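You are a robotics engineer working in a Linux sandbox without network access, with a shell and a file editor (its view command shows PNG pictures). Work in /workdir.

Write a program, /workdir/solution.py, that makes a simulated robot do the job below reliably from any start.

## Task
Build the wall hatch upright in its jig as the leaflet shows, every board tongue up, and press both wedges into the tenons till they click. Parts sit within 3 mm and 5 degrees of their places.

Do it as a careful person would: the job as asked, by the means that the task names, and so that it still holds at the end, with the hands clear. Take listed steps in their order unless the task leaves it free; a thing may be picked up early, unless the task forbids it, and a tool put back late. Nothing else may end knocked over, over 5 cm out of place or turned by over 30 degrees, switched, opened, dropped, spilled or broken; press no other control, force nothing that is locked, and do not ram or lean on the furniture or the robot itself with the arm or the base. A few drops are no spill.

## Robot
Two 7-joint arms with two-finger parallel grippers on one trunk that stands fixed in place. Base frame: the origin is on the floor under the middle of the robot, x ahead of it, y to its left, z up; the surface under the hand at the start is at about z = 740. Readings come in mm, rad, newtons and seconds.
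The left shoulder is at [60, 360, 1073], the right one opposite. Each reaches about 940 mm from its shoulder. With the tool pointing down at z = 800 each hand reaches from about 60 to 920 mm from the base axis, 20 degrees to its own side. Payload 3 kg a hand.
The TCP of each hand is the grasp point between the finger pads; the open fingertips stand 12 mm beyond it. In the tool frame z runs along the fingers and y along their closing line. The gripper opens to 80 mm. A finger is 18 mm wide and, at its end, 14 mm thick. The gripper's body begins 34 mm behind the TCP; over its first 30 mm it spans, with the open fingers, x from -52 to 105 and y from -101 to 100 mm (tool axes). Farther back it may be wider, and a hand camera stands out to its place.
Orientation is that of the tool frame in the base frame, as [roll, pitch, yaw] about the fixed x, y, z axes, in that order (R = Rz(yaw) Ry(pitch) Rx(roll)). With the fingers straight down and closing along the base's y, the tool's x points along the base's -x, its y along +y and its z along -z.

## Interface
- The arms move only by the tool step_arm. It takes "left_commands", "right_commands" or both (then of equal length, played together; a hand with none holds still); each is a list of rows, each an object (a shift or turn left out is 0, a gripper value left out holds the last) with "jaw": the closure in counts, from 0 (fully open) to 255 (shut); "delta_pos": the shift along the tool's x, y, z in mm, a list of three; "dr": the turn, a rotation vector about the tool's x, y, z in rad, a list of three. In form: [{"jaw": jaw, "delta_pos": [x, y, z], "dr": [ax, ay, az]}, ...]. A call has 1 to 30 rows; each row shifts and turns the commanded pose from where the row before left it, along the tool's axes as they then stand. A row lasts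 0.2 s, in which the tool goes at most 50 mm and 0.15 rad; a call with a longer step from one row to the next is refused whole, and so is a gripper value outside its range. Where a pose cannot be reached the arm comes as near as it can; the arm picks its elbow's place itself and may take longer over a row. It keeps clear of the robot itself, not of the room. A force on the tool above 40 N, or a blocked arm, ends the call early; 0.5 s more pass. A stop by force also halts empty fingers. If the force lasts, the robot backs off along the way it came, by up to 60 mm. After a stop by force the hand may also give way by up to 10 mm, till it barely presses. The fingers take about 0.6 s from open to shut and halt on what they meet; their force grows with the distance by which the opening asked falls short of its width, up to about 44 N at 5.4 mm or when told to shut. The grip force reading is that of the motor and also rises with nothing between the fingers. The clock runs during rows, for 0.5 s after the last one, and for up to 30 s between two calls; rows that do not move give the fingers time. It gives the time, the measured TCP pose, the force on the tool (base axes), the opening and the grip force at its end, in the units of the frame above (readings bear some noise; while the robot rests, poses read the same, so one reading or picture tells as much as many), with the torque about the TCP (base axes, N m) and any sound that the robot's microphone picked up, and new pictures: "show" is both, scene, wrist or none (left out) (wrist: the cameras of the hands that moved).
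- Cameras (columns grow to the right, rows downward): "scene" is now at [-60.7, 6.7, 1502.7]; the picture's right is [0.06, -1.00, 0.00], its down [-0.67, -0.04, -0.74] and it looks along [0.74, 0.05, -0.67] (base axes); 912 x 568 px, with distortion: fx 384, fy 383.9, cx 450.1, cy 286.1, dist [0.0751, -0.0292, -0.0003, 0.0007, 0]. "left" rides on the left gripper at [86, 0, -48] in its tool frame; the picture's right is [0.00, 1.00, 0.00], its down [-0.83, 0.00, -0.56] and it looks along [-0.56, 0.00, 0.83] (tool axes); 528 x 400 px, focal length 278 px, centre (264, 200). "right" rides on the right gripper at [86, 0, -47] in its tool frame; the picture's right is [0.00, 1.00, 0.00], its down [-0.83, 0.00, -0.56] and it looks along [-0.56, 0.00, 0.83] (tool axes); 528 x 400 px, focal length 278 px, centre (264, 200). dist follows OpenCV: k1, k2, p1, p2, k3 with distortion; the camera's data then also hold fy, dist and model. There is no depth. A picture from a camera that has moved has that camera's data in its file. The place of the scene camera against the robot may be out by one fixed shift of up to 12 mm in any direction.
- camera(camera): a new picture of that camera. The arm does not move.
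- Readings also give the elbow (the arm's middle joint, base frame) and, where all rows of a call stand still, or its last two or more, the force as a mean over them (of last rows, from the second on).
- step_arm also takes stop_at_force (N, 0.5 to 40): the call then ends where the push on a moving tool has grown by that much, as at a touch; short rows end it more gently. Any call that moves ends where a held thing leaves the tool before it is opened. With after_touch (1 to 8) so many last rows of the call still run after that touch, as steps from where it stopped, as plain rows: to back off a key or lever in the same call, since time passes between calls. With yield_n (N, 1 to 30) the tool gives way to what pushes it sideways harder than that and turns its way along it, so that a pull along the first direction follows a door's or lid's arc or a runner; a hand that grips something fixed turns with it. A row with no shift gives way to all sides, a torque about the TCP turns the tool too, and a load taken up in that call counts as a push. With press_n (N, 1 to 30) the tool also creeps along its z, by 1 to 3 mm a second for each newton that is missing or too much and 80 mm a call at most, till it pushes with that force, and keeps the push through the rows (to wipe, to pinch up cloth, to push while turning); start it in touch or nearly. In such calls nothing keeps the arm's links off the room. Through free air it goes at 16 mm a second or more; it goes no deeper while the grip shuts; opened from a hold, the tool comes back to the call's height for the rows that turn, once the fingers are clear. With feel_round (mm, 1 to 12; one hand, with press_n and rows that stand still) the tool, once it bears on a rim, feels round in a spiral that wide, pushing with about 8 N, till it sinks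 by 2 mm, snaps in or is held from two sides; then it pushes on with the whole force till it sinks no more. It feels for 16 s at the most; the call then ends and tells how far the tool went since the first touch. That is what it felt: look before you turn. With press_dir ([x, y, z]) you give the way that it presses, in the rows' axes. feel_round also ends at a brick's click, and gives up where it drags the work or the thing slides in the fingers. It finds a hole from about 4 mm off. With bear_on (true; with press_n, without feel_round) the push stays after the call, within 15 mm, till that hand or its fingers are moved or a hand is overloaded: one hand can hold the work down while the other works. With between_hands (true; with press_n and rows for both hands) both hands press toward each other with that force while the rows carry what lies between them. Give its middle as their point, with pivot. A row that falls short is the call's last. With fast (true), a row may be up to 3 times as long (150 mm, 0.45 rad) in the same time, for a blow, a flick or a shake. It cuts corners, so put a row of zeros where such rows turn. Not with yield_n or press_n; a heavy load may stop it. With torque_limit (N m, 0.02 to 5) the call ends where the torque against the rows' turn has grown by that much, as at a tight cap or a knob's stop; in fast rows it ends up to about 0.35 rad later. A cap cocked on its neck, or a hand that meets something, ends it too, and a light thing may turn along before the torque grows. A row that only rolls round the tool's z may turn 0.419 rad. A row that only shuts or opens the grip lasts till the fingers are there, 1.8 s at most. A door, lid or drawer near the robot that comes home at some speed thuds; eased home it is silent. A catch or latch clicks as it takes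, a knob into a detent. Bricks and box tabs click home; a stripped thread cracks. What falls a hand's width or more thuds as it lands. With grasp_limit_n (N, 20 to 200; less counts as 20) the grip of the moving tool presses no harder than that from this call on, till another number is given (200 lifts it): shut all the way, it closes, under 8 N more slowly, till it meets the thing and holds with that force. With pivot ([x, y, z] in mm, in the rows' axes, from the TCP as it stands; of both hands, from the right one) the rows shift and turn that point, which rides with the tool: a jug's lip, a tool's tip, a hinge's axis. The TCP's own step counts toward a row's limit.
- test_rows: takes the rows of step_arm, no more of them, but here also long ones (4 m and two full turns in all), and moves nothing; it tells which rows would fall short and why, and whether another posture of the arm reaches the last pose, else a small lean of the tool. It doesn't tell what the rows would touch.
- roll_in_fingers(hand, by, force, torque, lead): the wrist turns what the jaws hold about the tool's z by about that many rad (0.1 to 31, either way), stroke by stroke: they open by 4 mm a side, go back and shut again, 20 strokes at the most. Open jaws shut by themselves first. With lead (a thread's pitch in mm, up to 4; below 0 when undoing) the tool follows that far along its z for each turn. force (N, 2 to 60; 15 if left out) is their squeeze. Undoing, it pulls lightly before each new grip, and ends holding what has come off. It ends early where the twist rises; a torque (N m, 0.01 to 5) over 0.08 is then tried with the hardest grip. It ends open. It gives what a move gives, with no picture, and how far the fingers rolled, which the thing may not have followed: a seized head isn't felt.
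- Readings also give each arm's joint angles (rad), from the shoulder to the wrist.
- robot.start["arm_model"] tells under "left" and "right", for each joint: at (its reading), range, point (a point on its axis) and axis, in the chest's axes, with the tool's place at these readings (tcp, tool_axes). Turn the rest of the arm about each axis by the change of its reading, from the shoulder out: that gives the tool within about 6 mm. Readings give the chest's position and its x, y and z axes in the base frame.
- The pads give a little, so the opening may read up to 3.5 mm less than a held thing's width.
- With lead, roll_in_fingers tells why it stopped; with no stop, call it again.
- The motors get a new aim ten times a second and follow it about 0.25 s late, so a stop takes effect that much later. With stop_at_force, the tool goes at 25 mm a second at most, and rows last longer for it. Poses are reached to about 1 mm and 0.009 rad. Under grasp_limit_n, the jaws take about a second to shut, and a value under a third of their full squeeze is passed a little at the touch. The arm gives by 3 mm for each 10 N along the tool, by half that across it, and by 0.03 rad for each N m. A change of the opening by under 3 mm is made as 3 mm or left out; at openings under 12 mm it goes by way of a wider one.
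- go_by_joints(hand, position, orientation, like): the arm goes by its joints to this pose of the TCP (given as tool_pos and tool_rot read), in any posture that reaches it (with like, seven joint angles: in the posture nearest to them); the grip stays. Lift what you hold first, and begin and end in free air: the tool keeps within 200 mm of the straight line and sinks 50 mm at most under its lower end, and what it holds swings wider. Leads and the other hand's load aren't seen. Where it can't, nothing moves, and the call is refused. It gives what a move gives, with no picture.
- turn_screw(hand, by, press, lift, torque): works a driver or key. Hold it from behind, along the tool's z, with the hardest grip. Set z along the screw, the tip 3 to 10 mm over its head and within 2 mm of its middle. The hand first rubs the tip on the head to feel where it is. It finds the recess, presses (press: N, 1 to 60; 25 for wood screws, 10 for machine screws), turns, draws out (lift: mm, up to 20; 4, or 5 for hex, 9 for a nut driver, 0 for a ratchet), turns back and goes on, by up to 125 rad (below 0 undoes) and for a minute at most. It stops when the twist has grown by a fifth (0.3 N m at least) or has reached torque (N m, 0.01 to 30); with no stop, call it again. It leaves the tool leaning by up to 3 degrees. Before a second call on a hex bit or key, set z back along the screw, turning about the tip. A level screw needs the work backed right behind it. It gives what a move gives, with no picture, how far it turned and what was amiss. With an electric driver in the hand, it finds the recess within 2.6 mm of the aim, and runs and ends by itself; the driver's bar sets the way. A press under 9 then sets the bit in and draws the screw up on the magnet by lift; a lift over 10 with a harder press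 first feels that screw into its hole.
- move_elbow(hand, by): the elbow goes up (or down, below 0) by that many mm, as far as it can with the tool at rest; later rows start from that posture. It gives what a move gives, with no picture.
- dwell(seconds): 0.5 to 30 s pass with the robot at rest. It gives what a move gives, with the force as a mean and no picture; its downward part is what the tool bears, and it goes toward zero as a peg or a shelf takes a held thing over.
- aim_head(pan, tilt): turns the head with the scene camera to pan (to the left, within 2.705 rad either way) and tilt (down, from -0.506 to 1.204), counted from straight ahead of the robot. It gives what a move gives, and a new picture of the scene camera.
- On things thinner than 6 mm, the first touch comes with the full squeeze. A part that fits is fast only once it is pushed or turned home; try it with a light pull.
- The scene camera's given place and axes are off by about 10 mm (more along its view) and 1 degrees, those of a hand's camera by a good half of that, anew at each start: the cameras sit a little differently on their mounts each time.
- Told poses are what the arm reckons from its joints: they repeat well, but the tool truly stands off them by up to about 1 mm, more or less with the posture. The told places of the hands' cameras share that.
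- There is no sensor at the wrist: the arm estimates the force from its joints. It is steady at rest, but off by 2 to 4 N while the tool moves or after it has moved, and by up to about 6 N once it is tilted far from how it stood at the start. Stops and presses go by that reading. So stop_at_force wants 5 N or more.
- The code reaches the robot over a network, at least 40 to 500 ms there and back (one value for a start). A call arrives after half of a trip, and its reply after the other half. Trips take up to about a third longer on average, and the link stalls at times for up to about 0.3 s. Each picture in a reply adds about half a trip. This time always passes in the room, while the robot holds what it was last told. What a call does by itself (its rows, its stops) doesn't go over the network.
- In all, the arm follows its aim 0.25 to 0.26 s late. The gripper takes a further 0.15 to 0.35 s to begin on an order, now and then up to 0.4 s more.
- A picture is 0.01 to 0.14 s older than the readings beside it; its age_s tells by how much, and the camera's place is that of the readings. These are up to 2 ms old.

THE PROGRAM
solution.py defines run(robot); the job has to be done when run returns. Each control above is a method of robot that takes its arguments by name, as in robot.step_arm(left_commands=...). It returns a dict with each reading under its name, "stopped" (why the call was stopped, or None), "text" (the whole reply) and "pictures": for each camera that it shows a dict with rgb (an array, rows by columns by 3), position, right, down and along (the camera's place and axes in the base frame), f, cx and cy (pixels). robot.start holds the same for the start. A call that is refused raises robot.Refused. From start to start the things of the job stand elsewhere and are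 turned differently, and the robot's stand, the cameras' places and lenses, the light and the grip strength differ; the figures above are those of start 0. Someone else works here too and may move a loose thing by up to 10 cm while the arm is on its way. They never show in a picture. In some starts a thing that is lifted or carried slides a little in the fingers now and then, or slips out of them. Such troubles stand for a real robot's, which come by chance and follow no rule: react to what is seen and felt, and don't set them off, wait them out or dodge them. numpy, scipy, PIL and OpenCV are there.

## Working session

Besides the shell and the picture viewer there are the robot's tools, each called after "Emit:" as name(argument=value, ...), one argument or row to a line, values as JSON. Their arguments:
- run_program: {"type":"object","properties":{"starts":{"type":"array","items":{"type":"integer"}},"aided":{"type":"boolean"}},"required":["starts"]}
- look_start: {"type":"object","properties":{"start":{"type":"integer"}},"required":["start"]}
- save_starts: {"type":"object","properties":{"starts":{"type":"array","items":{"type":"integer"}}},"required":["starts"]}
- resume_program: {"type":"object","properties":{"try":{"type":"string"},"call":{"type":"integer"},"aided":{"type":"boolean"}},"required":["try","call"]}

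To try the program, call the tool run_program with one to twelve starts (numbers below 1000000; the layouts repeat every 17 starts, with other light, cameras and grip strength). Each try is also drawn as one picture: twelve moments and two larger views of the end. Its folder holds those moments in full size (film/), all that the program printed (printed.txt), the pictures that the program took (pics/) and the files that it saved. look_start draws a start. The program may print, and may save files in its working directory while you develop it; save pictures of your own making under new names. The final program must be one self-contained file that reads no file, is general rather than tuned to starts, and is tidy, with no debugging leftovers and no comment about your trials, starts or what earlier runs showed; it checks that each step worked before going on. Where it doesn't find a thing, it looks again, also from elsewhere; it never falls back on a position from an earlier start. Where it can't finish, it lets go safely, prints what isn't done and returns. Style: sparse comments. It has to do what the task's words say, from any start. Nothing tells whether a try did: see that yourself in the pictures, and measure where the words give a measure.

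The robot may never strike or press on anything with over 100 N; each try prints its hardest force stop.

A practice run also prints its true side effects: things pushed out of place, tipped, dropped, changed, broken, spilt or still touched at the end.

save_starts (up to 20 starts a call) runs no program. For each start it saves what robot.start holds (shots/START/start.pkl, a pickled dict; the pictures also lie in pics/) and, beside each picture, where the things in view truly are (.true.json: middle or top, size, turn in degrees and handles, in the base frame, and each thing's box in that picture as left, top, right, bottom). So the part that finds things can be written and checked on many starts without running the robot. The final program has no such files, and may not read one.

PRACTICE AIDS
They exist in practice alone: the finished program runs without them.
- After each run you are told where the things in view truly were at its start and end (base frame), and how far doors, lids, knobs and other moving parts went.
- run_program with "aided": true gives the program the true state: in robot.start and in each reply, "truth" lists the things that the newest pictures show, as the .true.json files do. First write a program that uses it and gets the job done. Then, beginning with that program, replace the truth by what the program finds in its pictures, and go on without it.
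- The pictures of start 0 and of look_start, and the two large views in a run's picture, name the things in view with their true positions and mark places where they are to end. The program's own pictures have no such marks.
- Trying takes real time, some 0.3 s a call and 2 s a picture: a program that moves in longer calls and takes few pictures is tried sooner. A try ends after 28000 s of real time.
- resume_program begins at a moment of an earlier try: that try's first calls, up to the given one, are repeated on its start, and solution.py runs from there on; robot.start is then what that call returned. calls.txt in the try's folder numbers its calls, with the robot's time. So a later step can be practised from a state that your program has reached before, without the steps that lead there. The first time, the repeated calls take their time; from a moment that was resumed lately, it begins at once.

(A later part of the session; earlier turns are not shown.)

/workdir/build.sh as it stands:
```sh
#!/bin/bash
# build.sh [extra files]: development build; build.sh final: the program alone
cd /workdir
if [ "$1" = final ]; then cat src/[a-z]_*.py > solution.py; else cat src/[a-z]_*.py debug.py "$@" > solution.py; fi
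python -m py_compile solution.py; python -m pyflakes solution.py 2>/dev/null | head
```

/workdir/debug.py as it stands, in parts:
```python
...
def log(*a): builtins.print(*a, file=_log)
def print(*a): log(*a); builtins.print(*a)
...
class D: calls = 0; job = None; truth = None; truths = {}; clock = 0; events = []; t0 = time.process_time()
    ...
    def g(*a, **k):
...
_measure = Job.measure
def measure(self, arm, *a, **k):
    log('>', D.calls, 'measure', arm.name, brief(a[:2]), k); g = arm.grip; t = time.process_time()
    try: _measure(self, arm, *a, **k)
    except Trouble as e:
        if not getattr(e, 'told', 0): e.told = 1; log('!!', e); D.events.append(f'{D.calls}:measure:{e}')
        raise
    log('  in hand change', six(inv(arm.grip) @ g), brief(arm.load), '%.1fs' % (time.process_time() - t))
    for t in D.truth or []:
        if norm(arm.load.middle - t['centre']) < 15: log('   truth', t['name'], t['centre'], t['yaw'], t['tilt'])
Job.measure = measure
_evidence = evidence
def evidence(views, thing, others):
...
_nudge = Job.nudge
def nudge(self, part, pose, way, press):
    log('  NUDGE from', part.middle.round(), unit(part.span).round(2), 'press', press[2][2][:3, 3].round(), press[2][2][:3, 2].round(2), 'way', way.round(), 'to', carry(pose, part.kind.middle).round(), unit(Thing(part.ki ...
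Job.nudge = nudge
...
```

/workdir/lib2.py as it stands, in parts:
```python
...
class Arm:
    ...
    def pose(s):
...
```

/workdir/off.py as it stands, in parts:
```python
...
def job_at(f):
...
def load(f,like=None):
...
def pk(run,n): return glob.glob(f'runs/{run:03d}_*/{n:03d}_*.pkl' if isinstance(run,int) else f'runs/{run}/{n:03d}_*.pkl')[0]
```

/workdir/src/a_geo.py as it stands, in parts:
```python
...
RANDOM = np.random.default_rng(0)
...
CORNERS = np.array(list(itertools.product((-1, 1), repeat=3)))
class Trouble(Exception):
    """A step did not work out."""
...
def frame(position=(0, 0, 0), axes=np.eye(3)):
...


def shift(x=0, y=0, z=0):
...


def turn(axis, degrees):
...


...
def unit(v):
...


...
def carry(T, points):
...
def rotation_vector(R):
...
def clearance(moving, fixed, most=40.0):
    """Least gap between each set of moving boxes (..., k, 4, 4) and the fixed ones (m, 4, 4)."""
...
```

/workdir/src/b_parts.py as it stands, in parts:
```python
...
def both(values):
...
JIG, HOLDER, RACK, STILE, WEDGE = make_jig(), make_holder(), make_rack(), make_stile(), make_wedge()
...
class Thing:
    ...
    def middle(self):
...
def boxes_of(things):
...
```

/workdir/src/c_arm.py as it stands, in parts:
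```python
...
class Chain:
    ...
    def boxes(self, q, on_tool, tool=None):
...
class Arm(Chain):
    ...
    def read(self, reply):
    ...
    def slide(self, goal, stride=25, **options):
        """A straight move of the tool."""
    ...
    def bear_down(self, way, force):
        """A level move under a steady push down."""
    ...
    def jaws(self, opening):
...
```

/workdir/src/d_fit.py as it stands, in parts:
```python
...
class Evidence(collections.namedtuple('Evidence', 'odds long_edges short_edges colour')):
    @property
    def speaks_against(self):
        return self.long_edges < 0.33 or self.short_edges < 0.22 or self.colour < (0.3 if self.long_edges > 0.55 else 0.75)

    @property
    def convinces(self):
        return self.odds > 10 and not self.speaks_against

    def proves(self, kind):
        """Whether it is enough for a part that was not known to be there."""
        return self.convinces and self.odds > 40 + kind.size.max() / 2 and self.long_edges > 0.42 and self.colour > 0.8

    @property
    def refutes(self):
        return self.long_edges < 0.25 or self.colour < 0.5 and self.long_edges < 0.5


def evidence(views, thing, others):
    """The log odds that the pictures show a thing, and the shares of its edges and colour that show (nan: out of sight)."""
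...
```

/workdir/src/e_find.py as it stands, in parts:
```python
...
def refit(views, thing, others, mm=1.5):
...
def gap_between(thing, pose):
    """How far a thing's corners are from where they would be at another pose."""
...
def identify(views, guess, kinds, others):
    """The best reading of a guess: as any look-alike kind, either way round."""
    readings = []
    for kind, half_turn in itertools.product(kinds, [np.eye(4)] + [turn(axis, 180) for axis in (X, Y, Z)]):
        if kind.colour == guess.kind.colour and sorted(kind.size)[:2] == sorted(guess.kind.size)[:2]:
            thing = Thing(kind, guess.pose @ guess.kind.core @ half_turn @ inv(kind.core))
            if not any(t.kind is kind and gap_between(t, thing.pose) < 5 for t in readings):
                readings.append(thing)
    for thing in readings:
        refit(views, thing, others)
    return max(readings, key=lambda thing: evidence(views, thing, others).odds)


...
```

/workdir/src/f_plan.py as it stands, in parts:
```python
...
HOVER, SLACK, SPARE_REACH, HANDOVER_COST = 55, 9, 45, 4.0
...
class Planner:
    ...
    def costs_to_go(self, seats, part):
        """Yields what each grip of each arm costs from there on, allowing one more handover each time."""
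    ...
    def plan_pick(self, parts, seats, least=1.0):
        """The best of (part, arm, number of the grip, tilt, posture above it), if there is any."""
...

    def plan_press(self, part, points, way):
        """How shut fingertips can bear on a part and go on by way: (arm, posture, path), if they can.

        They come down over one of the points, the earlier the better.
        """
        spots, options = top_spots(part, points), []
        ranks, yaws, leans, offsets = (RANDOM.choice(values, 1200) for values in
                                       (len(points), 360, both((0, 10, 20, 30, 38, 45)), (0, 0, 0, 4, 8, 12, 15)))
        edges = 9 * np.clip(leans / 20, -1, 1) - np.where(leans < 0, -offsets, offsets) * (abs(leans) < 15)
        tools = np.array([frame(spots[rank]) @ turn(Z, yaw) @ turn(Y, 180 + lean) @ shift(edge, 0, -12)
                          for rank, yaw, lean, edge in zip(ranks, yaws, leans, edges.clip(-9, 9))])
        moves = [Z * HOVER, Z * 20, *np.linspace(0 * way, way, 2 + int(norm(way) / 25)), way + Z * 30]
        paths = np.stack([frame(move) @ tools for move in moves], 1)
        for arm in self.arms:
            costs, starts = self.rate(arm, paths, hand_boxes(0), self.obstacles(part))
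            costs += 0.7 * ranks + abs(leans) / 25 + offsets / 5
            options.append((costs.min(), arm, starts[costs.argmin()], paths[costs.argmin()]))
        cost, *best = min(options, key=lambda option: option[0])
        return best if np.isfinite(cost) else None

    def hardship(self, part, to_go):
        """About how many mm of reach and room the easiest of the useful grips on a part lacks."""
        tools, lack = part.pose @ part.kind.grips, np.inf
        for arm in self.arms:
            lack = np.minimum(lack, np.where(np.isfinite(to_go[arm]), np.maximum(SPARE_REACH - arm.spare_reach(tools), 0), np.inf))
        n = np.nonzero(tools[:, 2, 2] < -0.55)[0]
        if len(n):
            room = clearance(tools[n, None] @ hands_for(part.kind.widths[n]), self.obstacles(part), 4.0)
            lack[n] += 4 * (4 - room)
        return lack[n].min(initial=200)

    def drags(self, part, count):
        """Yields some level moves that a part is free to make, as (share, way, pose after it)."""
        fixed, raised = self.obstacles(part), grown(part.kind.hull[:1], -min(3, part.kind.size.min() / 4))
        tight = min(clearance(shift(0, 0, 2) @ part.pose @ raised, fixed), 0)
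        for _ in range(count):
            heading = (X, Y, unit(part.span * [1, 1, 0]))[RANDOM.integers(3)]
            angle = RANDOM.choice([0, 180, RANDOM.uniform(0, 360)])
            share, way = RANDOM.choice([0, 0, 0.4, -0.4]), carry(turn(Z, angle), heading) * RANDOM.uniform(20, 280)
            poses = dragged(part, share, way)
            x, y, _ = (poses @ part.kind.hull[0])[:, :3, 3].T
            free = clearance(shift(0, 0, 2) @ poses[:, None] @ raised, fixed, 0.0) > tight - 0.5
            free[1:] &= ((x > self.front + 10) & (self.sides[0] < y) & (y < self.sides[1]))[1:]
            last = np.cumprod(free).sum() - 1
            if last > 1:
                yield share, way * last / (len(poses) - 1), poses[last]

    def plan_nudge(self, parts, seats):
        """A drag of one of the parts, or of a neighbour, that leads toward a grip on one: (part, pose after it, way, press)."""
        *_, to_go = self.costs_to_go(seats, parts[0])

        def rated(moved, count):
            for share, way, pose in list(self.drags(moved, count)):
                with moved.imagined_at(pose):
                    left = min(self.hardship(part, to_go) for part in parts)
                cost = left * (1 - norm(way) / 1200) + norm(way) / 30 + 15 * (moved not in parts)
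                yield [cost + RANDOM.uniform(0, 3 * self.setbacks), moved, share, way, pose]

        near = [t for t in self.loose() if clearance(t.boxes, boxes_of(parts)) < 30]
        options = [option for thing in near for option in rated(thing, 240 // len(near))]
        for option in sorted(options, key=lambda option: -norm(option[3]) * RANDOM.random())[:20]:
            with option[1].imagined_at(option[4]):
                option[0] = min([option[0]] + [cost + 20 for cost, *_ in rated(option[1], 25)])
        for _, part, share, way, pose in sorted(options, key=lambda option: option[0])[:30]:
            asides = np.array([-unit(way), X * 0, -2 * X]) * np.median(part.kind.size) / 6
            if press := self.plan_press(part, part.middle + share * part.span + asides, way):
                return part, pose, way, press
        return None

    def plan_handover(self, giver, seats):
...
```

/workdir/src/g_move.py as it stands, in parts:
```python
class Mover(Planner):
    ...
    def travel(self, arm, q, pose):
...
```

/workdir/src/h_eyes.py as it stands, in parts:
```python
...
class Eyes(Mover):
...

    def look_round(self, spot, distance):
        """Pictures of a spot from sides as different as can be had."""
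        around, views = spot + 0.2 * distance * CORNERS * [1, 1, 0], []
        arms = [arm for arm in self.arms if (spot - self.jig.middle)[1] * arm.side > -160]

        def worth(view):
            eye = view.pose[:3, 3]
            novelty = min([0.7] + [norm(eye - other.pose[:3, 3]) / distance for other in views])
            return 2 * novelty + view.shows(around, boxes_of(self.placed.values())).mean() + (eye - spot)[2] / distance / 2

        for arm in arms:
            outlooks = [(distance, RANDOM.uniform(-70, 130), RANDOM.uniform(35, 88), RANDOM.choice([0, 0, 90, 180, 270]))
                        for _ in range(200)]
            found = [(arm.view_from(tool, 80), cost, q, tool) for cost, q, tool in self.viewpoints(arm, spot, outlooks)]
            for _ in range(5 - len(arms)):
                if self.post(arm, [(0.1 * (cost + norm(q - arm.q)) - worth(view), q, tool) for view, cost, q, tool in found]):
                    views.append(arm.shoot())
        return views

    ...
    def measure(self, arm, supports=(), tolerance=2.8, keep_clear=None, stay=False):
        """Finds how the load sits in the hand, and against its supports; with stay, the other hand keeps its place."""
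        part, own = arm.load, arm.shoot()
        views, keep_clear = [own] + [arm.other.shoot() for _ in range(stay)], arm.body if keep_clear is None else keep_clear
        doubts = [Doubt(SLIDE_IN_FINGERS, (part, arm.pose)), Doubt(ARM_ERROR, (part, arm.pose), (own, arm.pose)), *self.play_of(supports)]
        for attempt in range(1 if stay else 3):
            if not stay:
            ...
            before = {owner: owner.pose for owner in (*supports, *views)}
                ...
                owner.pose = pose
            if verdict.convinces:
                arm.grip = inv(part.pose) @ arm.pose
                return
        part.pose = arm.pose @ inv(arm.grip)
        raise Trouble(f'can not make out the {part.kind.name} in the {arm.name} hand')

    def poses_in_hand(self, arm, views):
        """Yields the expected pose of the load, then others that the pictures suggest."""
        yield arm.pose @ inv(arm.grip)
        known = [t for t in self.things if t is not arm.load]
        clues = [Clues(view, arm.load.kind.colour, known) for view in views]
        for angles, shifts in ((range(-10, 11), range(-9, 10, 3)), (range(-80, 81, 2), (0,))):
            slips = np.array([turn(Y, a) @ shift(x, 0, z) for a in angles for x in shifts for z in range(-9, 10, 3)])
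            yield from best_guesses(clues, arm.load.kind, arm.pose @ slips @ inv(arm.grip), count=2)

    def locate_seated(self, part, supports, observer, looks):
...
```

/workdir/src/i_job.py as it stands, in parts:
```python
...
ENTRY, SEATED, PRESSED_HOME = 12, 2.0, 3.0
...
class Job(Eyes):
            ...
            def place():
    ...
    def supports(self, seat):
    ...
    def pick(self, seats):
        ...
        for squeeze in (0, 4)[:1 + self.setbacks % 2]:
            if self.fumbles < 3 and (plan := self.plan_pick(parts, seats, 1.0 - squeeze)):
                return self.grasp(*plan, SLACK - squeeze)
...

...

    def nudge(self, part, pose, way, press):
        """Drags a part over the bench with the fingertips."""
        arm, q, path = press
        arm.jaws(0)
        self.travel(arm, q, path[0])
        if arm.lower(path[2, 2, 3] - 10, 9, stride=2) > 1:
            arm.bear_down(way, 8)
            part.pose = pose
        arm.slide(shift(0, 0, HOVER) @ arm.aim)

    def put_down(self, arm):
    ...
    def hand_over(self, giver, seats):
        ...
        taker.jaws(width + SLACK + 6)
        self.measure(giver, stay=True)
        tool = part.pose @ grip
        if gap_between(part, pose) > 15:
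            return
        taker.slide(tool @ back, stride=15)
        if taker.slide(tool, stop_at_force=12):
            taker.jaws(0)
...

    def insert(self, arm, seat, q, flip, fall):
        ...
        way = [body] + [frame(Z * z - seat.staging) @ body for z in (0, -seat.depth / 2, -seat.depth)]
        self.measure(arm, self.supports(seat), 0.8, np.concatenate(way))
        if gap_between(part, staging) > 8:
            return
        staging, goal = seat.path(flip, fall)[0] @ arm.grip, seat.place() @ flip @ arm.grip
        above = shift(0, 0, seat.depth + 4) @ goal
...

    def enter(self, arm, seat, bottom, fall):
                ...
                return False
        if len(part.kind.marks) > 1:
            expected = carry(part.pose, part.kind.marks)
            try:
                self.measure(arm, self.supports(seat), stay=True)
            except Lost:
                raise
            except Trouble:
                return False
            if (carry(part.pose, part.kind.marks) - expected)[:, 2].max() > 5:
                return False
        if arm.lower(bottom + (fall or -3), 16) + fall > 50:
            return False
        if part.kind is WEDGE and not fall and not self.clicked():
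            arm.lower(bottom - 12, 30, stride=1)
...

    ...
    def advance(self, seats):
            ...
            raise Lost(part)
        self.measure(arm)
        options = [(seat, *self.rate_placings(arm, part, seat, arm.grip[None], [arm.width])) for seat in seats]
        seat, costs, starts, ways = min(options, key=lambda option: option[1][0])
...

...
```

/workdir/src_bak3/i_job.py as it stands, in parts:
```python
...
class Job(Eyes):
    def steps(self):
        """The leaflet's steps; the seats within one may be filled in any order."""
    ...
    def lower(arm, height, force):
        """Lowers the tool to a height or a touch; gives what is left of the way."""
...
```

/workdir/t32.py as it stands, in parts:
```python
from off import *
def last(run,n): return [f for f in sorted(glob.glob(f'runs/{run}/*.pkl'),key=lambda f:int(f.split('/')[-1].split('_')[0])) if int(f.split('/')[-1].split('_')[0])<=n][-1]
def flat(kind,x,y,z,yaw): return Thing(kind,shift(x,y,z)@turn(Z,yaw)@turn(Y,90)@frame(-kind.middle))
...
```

```bash
cd /workdir && cat > t38.py <<'E'
from off import *
import re
for f in sorted(glob.glob('runs/02[23]_*/log.txt')):
    run=f.split('/')[1]; shots=[]
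    for l in open(f):
        w=l.split()
        if w[2:3]==['look_round']: shots=[]
        if w[1:2]==['shot']: shots.append(int(w[0]))
        m=re.match(r"FOUND (.*?board|.*rail|stile)\[(.*?)\].*\('(.*?)', \[(.*?)\], (.*?), (\d+)",re.sub(' +',' ',l).strip())
        if not m or not 20<int(m[6])<160: continue
        p=np.array(m[2].split(),float)
        later=[g for g in sorted(glob.glob(f'runs/{run}/*.pkl'),key=lambda g:int(g.split('/')[-1].split('_')[0])) if int(g.split('/')[-1].split('_')[0])>shots[-1]]
        if not later: continue
        J=job_at(later[0]); part=min(J.things,key=lambda t:norm(t.middle-p))
        if norm(part.middle-p)>1: continue
        views=[load(pk(run,n)) for n in shots]; others=[t for t in J.things if t is not part]; kind=part.kind; out=[]
        ground=[J.bench,*boxes_of(others)]
        for H in [np.eye(4)]+[turn(a,180) for a in (X,Y,Z)]:
            t=Thing(kind,part.pose@kind.core@H@inv(kind.core))
            if H[2,2]>0 or H[1,1]>0 or kind is STILE:
                refit(views,t,others); e=evidence(views,t,others)
                out.append('%4d %.2f %.2f gap %4.1f dz %4.1f'%(*e[:3],clearance(t.boxes[:1],ground,20.),t.middle[2]-float(m[4].split(',')[2])))
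        print(run,shots[-1],kind.name[:7],len(views),' | '.join(out),flush=True)
E
export OMP_NUM_THREADS=1 OPENBLAS_NUM_THREADS=1; python t38.py
```

```text
022_start2 841 pale bo 4  902 0.67 0.50 gap  1.7 dz  1.5 |  411 0.34 0.49 gap  1.4 dz  1.0 |  409 0.34 0.48 gap  1.5 dz  0.9
022_start2 1020 pale bo 6 1393 0.61 0.59 gap  0.6 dz  0.9 |  680 0.36 0.45 gap  1.4 dz  1.9 |  673 0.36 0.43 gap  1.5 dz  2.0
023_start0 126 stile 4  987 0.62 0.51 gap -0.5 dz -0.7 |  869 0.60 0.34 gap -0.6 dz -0.7 |  644 0.46 0.31 gap -0.8 dz -0.9 |  687 0.47 0.39 gap -0.8 dz -0.8
023_start0 460 pale bo 4 1059 0.65 0.63 gap -0.3 dz -1.2 |  674 0.40 0.57 gap  0.3 dz -0.3 |  667 0.40 0.55 gap  0.3 dz -0.3
023_start11 425 pale bo 4  914 0.63 0.50 gap  0.0 dz  0.2 |  488 0.44 0.44 gap  1.0 dz  0.8 |  479 0.43 0.49 gap  0.9 dz  0.7
023_start12 479 pale bo 4 1315 0.72 0.64 gap  0.8 dz  0.4 |  789 0.50 0.55 gap  1.0 dz  0.7 |  802 0.49 0.55 gap  0.9 dz  0.7
023_start13 142 stile 4  825 0.60 0.48 gap -0.2 dz  0.3 |  722 0.58 0.30 gap -0.3 dz  0.2 |  422 0.44 0.26 gap -0.8 dz  0.3 |  466 0.45 0.33 gap -0.8 dz  0.3
023_start13 299 pale bo 4 1162 0.66 0.59 gap -0.2 dz  1.8 |  614 0.38 0.42 gap  1.1 dz  3.0 |  613 0.39 0.39 gap  0.9 dz  3.1
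023_start3 395 slotted 4  870 0.53 0.59 gap -0.5 dz -0.7 |  604 0.41 0.40 gap -2.8 dz -2.9 |  598 0.41 0.40 gap -2.8 dz -2.9
023_start3 498 pale bo 4  660 0.59 0.49 gap  0.7 dz  0.3 |  455 0.42 0.34 gap  2.6 dz  2.5 |  457 0.42 0.37 gap  2.6 dz  2.5
023_start6 146 stile 4  786 0.57 0.54 gap -0.0 dz  0.2 |  670 0.54 0.35 gap -0.1 dz  0.1 |  516 0.46 0.31 gap -0.2 dz  0.1 |  565 0.47 0.38 gap  0.0 dz  0.3
023_start6 493 grooved 4 1029 0.61 0.52 gap -0.7 dz -0.2 |  737 0.54 0.52 gap -0.6 dz -0.2 |  733 0.54 0.53 gap -0.6 dz -0.1
023_start7 85 tongued 6 1214 0.59 0.60 gap -1.3 dz -0.6 |  977 0.52 0.57 gap -1.5 dz -0.6 |  966 0.52 0.57 gap -1.5 dz -0.6
023_start7 340 pale bo 4  793 0.70 0.54 gap  1.0 dz  0.9 |  549 0.48 0.53 gap  0.3 dz  0.0 |  547 0.48 0.52 gap  0.2 dz  0.1
023_start7 536 pale bo 4 1083 0.68 0.58 gap -0.8 dz  0.5 |  563 0.43 0.57 gap -1.7 dz -0.0 |  561 0.43 0.56 gap -1.8 dz  0.1
023_start9 391 slotted 4  922 0.54 0.56 gap  0.7 dz  0.5 |  412 0.36 0.39 gap  1.8 dz  2.1 |  409 0.35 0.38 gap  1.7 dz  2.0
023_start9 472 pale bo 4  619 0.59 0.48 gap  0.5 dz  1.0 |  306 0.34 0.47 gap -0.9 dz  0.1 |  297 0.34 0.46 gap -0.9 dz -0.0
023_start9 498 pale bo 4  733 0.54 0.29 gap  3.8 dz  4.8 |  689 0.70 0.47 gap  0.2 dz  1.0 |  176 0.26 0.26 gap  5.4 dz  5.8
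023_start9 514 pale bo 4  658 0.56 0.51 gap -0.0 dz  0.6 |  455 0.44 0.30 gap -2.8 dz -1.7 |  449 0.44 0.27 gap -2.9 dz -1.8
023_start9 582 grooved 4 1112 0.63 0.53 gap -1.5 dz  0.1 |  784 0.61 0.53 gap -1.6 dz  0.1 |  776 0.61 0.52 gap -1.5 dz  0.1
```

```bash
cd /workdir && python - <<'E'
def sub(f,a,b):
    f='src/'+f; s=open(f).read(); assert s.count(a)==1,(f,a,s.count(a)); open(f,'w').write(s.replace(a,b))
sub('d_fit.py','''    @property
    def speaks_against(self):''','''    @property
    def merit(self):
        return self.odds * np.nan_to_num([self.long_edges, self.short_edges], nan=0.5).sum()

    @property
    def speaks_against(self):''')
sub('e_find.py','''    return max(readings, key=lambda thing: evidence(views, thing, others).odds)
''','''    return max(readings, key=lambda thing: evidence(views, thing, others).merit)
''')
sub('h_eyes.py','''        """Finds how the load sits in the hand, and against its supports; with stay, the other hand keeps its place."""
''','''        """Finds how the load sits in the hand and against its supports; tells whether it was made out.

        With stay, the other hand looks from where it is.
        """
''')
sub('h_eyes.py','''            if verdict.convinces:
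                arm.grip = inv(part.pose) @ arm.pose
                return
        part.pose = arm.pose @ inv(arm.grip)
        raise Trouble(f'can not make out the {part.kind.name} in the {arm.name} hand')
''','''            if verdict.convinces:
                if supports and not stay:
                    self.check_way_round(views, part, verdict)
                arm.grip = inv(part.pose) @ arm.pose
                return True
        part.pose = arm.pose @ inv(arm.grip)
        return False

    def check_way_round(self, views, part, verdict):
        """Corrects a part's pose if it looks clearly more like one that is turned over."""
        others = [t for t in self.things if t is not part]
        best = identify(views, part, [part.kind], others)
        if gap_between(best, part.pose) > 10 and evidence(views, best, others).merit > 1.15 * verdict.merit + 10:
            part.pose = best.pose
''')
sub('i_job.py','''        self.measure(giver, stay=True)
        tool = part.pose @ grip
        if gap_between(part, pose) > 15:
            return
        taker.slide(tool @ back, stride=15)
''','''        if not self.measure(giver, stay=True) or gap_between(part, pose) > 15:
            taker.slide(taker.aim @ back, stop_at_force=10)
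            return
        tool = part.pose @ grip
        taker.slide(tool @ back, stride=15)
''')
sub('i_job.py','''        self.measure(arm, self.supports(seat), 0.8, np.concatenate(way))
        if gap_between(part, staging) > 8:
            return
''','''        made_out = self.measure(arm, self.supports(seat), 0.8, np.concatenate(way))
        if not made_out or gap_between(part, staging) > (4 if part.kind is WEDGE else 8):
            return
''')
sub('i_job.py','''        if len(part.kind.marks) > 1:
            expected = carry(part.pose, part.kind.marks)
            try:
                self.measure(arm, self.supports(seat), stay=True)
            except Lost:
                raise
            except Trouble:
                return False
            if (carry(part.pose, part.kind.marks) - expected)[:, 2].max() > 5:
                return False
        if arm.lower(bottom + (fall or -3), 16) + fall > 50:
            return False
''','''        if len(part.kind.marks) > 1 or fall:
            expected = carry(part.pose, part.kind.marks)
            if not self.measure(arm, self.supports(seat), stay=True):
                return False
            slip = carry(part.pose, part.kind.marks) - expected
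            if slip[:, 2].max() > 5 or part.kind is WEDGE and norm(slip) > 4:
                return False
        if arm.lower(bottom + (fall or -3), 16) + fall > min(50, seat.depth - ENTRY + 3):
            return False
''')
sub('i_job.py','''        self.measure(arm)
        options =''','''        if not self.measure(arm):
            raise Trouble(f'can not make out the {part.kind.name} in the {arm.name} hand')
        options =''')
sub('i_job.py','''self.plan_pick(parts, seats, 1.0 - squeeze)''','''self.plan_pick(parts, seats, 1.0 + self.fumbles - squeeze)''')
sub('i_job.py','''        """Drags a part over the bench with the fingertips."""
        arm, q, path = press
        arm.jaws(0)
        self.travel(arm, q, path[0])
        if arm.lower(path[2, 2, 3] - 10, 9, stride=2) > 1:
            arm.bear_down(way, 8)
            part.pose = pose
        arm.slide(shift(0, 0, HOVER) @ arm.aim)
''','''        """Pushes or drags a part over the bench with the fingertips."""
        arm, q, path = press
        arm.jaws(0)
        self.travel(arm, q, path[0])
        if not on_top:
            if arm.lower(path[2, 2, 3], 9) < 2 and arm.slide(path[-2], stop_at_force=12):
                part.pose = pose
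        elif arm.lower(path[2, 2, 3] - 10, 9, stride=2) > 1:
            arm.bear_down((path[-2] - path[2])[:3, 3], 8)
            part.pose = pose
        arm.slide(shift(0, 0, HOVER) @ arm.aim)
''')
sub('i_job.py','def nudge(self, part, pose, way, press):','def nudge(self, part, pose, press, on_top):')
sub('f_plan.py','''    def plan_press(self, part, points, way):
        """How shut fingertips can bear on a part and go on by way: (arm, posture, path), if they can.

        They come down over one of the points, the earlier the better.
        """''','''    def plan_press(self, part, points, way, headings=360):
        """How shut fingertips can come down at a part and go on by way: (arm, posture, path), if they can.

        They come down over one of the points, the earlier the better.
        """''')
sub('f_plan.py','(len(points), 360, both(','(len(points), headings, both(')
sub('f_plan.py','''    def hardship(self''','''    def plan_push(self, part, way):
        """The same for fingertips that get behind a part."""
        corners, ahead = carry(part.boxes[0], CORNERS), unit(way)
        spot = part.middle - ahead * (((part.middle - corners) @ ahead).max() + 17)
        spot[2] = max(corners[:, 2].min(), self.table) + 2.5
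        return self.plan_press(part, spot[None], way + 6 * ahead, np.degrees(np.arctan2(way[1], way[0])) + np.arange(4) * 90)

    def hardship(self''')
sub('f_plan.py','''        """A drag of one of the parts, or of a neighbour, that leads toward a grip on one: (part, pose after it, way, press)."""
''','''        """A move of one of the parts, or of a neighbour, that leads toward a grip on one.

        Gives the part, its pose afterwards, the fingertips' plan and whether they bear on its top.
        """
''')
sub('f_plan.py','''        for _, part, share, way, pose in sorted(options, key=lambda option: option[0])[:30]:
            asides = np.array([-unit(way), X * 0, -2 * X]) * np.median(part.kind.size) / 6
            if press := self.plan_press(part, part.middle + share * part.span + asides, way):
                return part, pose, way, press
        return None
''','''        options.sort(key=lambda option: option[0])
        for _, part, share, way, pose in options[:60]:
            if part.kind is WEDGE and (press := self.plan_push(part, way)):
                return part, pose, press, False
        for _, part, share, way, pose in options[:30]:
            asides = np.array([-unit(way), X * 0, -2 * X]) * np.median(part.kind.size) / 6
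            if press := self.plan_press(part, part.middle + share * part.span + asides, way):
                return part, pose, press, True
        return None
''')
sub('f_plan.py','''            share, way = RANDOM.choice([0, 0, 0.4, -0.4]), carry(turn(Z, angle), heading) * RANDOM.uniform(20, 280)
''','''            share = 0 if part.kind is WEDGE else RANDOM.choice([0, 0, 0.4, -0.4])
            way = carry(turn(Z, angle), heading) * RANDOM.uniform(20, 280)
''')
s=open('debug.py').read()
s=s.replace('''    try: _measure(self, arm, *a, **k)
''','''    try: ok = _measure(self, arm, *a, **k)
''').replace('''    log('  in hand change',''','''    if not ok: log('!!', D.calls, 'not made out'); D.events.append(f'{D.calls}:not made out {arm.load.kind.name}'); return ok
    if norm(rotation_vector((inv(arm.grip) @ g)[:3, :3])) > 2: D.events.append(f'{D.calls}:FLIP')
    log('  in hand change',''').replace('''t['yaw'], t['tilt'])
Job.measure''','''t['yaw'], t['tilt'])
    return ok
Job.measure''')
s=s.replace('def nudge(self, part, pose, way, press):\n','def nudge(self, part, pose, press, on_top):\n    way = (press[2][-2] - press[2][2])[:3, 3]; D.events.append(f"{D.calls}:{on_top and \'drag\' or \'push\'}")\n').replace("_nudge(self, part, pose, way, press)","_nudge(self, part, pose, press, on_top)").replace("log('  NUDGE from',","log('  NUDGE', on_top, 'from',")
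open('debug.py','w').write(s)
E
cat > t39.py <<'E'
from off import *
from t32 import last
def lying(x,y,yaw,side=False): return Thing(WEDGE,shift(x,y,746.5 if side else 742.6)@turn(Z,yaw)@(turn(Y,90) if side else turn(Z,90)@turn(X,85.5))@frame(-WEDGE.middle))
def trial(thing,run='023_start13',n=660):
    J=job_at(last(run,n)); J.things=[t for t in J.things if t.kind is not thing.kind or t in J.placed.values()]+[thing]
    seats=[s for s in J.steps[-1] if s.name not in J.placed]
    print('==',thing.middle.round(),unit(thing.span),J.front,J.sides,[s.name for s in seats])
    for k in range(5):
        J.setbacks=k+1; t=time.time()
        r=J.plan_pick([thing],seats); *_,tg=J.costs_to_go(seats,thing)
        if r: print('  pick',r[1].name,r[3],'hardship %.0f'%J.hardship(thing,tg)); return
        r=J.plan_nudge([thing],seats)
        if not r: print('  none'); continue
        P=r[2][2]
        print('  hardship %.0f'%J.hardship(thing,tg),'drag' if r[3] else 'push',(P[-2]-P[2])[:3,3].round(),'at',P[2][:3,3].round(),P[2][:3,2],end=' '); r[0].pose=r[1]; print('->',r[0].middle.round(),unit(r[0].span),'%.1fs'%(time.time()-t))
if __name__=='__main__':
    for a in [(688,-212,0),(709,-7,100),(724,-64,80),(683,65,100),(708,78,25),(678,66,-16,True),(691,-7,66,True),(850,20,90),(780,-190,0),(780,-300,90),(780,-250,10)]: trial(lying(*a))
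E
export OMP_NUM_THREADS=1 OPENBLAS_NUM_THREADS=1; python t39.py
```

```text
== [ 688. -212.  743.] [ 1.   -0.    0.08] 612.0 [-540.  536.] ['left wedge', 'right wedge']
  hardship 35 push [-67.  15.   0.] at [ 726. -212.  755.] [ 0.  0. -1.] -> [ 627. -199.  743.] [ 1.   -0.    0.08] 13.4s
  pick right 0 hardship 11
== [709.  -7. 743.] [-0.17  0.98  0.08] 612.0 [-540.  536.] ['left wedge', 'right wedge']
  hardship 143 push [-29. 162.   0.] at [718. -42. 755.] [ 0.17  0.03 -0.98] -> [681. 150. 743.] [-0.17  0.98  0.08] 4.4s
  pick left 0 hardship 0
== [724. -64. 743.] [0.17 0.98 0.08] 612.0 [-540.  536.] ['left wedge', 'right wedge']
  hardship 178 push [   0. -148.    0.] at [722. -27. 755.] [ 0.17 -0.   -0.98] -> [ 724. -206.  743.] [0.17 0.98 0.08] 4.8s
  pick right 0 hardship 0
== [683.  65. 743.] [-0.17  0.98  0.08] 612.0 [-540.  536.] ['left wedge', 'right wedge']
  hardship 51 push [-65.  78.   0.] at [708.  38. 758.] [ 0.38  0.32 -0.87] -> [622. 138. 743.] [-0.17  0.98  0.08] 4.2s
  pick right 0 hardship 0
== [708.  78. 743.] [0.9  0.42 0.08] 612.0 [-540.  536.] ['left wedge', 'right wedge']
  hardship 18 push [-16. -51.   0.] at [717. 112. 755.] [ 0.17 -0.05 -0.98] -> [694.  32. 743.] [0.9  0.42 0.08] 5.8s
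  pick left 0 hardship 1
== [678.  66. 746.] [ 0.96 -0.28  0.  ] 612.0 [-540.  536.] ['left wedge', 'right wedge']
  hardship 20 push [31. -9.  0.] at [645.  80. 757.] [ 0.09  0.33 -0.94] -> [703.  59. 746.] [ 0.96 -0.28  0.  ] 3.7s
  pick left 0 hardship 0
== [691.  -7. 746.] [0.41 0.91 0.  ] 612.0 [-540.  536.] ['left wedge', 'right wedge']
  hardship 50 push [   6. -150.    0.] at [690.  29. 755.] [ 0.  0. -1.] -> [ 697. -151.  746.] [0.41 0.91 0.  ] 3.9s
  pick right 0 hardship 0
== [850.  20. 743.] [0.   1.   0.08] 612.0 [-540.  536.] ['left wedge', 'right wedge']
  none
  none
  none
  none
  none
== [ 780. -190.  743.] [ 1.   -0.    0.08] 612.0 [-540.  536.] ['left wedge', 'right wedge']
  hardship 87 push [-83.   0.   0.] at [ 816. -190.  758.] [ 0.    0.62 -0.79] -> [ 703. -190.  743.] [ 1.   -0.    0.08] 4.0s
  pick right 0 hardship 0
== [ 780. -300.  743.] [0.   1.   0.08] 612.0 [-540.  536.] ['left wedge', 'right wedge']
  none
  none
  none
  none
  none
== [ 780. -250.  743.] [0.98 0.17 0.08] 612.0 [-540.  536.] ['left wedge', 'right wedge']
  none
  none
  none
  none
  none
```

```bash
cd /workdir && export OMP_NUM_THREADS=1 OPENBLAS_NUM_THREADS=1; (python -c "
from t39 import *
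for a in [(830,-300,90),(720,-250,10),(860,-255,0),(850,140,40),(870,110,90)]: trial(lying(*a))" > /tmp/a.txt & python -c "
from t39 import *
for a in [(880,-130,0),(900,60,0),(930,180,30),(860,170,120),(590,0,0)]: trial(lying(*a))" > /tmp/b.txt; wait; cat /tmp/a.txt /tmp/b.txt); grep -h "FOUND wedge" runs/02[123]*/log.txt | sed 's/  */ /g' | cut -c1-40 | awk -F'[][ ]+' '{printf "(%d,%d) ",$4,$5}'
```

```text
== [ 830. -300.  743.] [0.   1.   0.08] 612.0 [-540.  536.] ['left wedge', 'right wedge']
  pick right 0 hardship 20
== [ 720. -250.  743.] [0.98 0.17 0.08] 612.0 [-540.  536.] ['left wedge', 'right wedge']
  hardship 72 push [26.  0.  0.] at [ 683. -258.  755.] [-0. -0. -1.] -> [ 740. -250.  743.] [0.98 0.17 0.08] 11.4s
  hardship 35 drag [-13. -55.   0.] at [ 741. -259.  760.] [ 0. -0. -1.] -> [ 727. -305.  743.] [0.98 0.17 0.08] 13.6s
  pick right 0 hardship 0
== [ 860. -255.  743.] [ 1.   -0.    0.08] 612.0 [-540.  536.] ['left wedge', 'right wedge']
  hardship 77 drag [-63. -60.   0.] at [ 860. -263.  758.] [ 0.03  0.17 -0.98] -> [ 797. -315.  743.] [ 1.   -0.    0.08] 8.0s
  pick right 0 hardship 0
== [850. 140. 743.] [0.76 0.64 0.08] 612.0 [-540.  536.] ['left wedge', 'right wedge']
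  none
  none
  none
  none
  none
== [870. 110. 743.] [0.   1.   0.08] 612.0 [-540.  536.] ['left wedge', 'right wedge']
  none
  none
  none
  none
  none
== [ 880. -130.  743.] [ 1.   -0.    0.08] 612.0 [-540.  536.] ['left wedge', 'right wedge']
  none
  none
  none
  none
  none
== [900.  60. 743.] [ 1.   -0.    0.08] 612.0 [-540.  536.] ['left wedge', 'right wedge']
  none
  none
  none
  none
  none
== [930. 180. 743.] [0.86 0.5  0.08] 612.0 [-540.  536.] ['left wedge', 'right wedge']
  none
  none
  none
  none
  none
== [860. 170. 743.] [-0.5   0.86  0.08] 612.0 [-540.  536.] ['left wedge', 'right wedge']
  hardship 128 drag [-96.  36.   0.] at [861. 171. 761.] [ 0.23 -0.67 -0.71] -> [764. 206. 743.] [-0.5   0.86  0.08] 9.2s
  pick left 0 hardship 0
== [590.   0. 743.] [ 1.   -0.    0.08] 612.0 [-540.  536.] ['left wedge', 'right wedge']
  pick left 0 hardship 0
(660,-23) (657,-78) (657,-78) (661,-77) (659,-75) (660,-101) (724,-14) (937,117) (938,116) (938,116) (938,116) (939,115) (937,117) (938,116) (937,116) (937,116) (937,117) (937,116) (938,116) (937,116) (937,116) (937,116) (938,116) (938,116) (937,116) (938,116) (938,116) (938,116) (937,116) (938,116) (937,117) (938,116) (938,116) (939,119) (937,117) (938,116) (938,115) (937,116) (937,116) (937,117) (937,116) (938,116) (938,118) (938,116) (937,116) (937,116) (938,116) (938,116) (938,116) (938,116) (938,115) (937,116) (589,55) (708,98) (714,355) (658,20) (686,19) (684,29) (675,52) (674,52) (677,65) (697,55) (682,64) (694,59) (682,64) (708,78) (708,77) (701,70) (621,11) (609,74) (606,12) (606,12) (654,3) (726,14) (718,13) (709,-5) (796,-485) (687,-213) (687,-211) (690,-6) (686,-16) (685,-33) (691,-58) (722,-21) (720,-40) (724,-64) (724,-64) (718,-72) (719,-96) (716,-95) (715,-95) (681,-211) (704,-95) (685,-96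) (765,320) (775,390) (615,110) (682,-211) (691,-208) (662,-201) (689,-201) (682,-194) (685,-169) (687,-113) (697,15) (619,88) (695,146) (686,144) (686,145) (682,127) (655,125) (644,81) (660,30) (644,81) (644,81) (644,82) (646,91) (623,101) 
```

```bash
cd /workdir && sed -i "s/^CHANCE = .*/CHANCE = {'wedge': 0.95, 'pale board': 0.08, 'slotted board': 0.1, 'grooved rail': 0.1, 'stile': 0.15, 'tongued rail': 0.1}/" torture.py && ./build.sh torture.py
```

```text
(no output)
```

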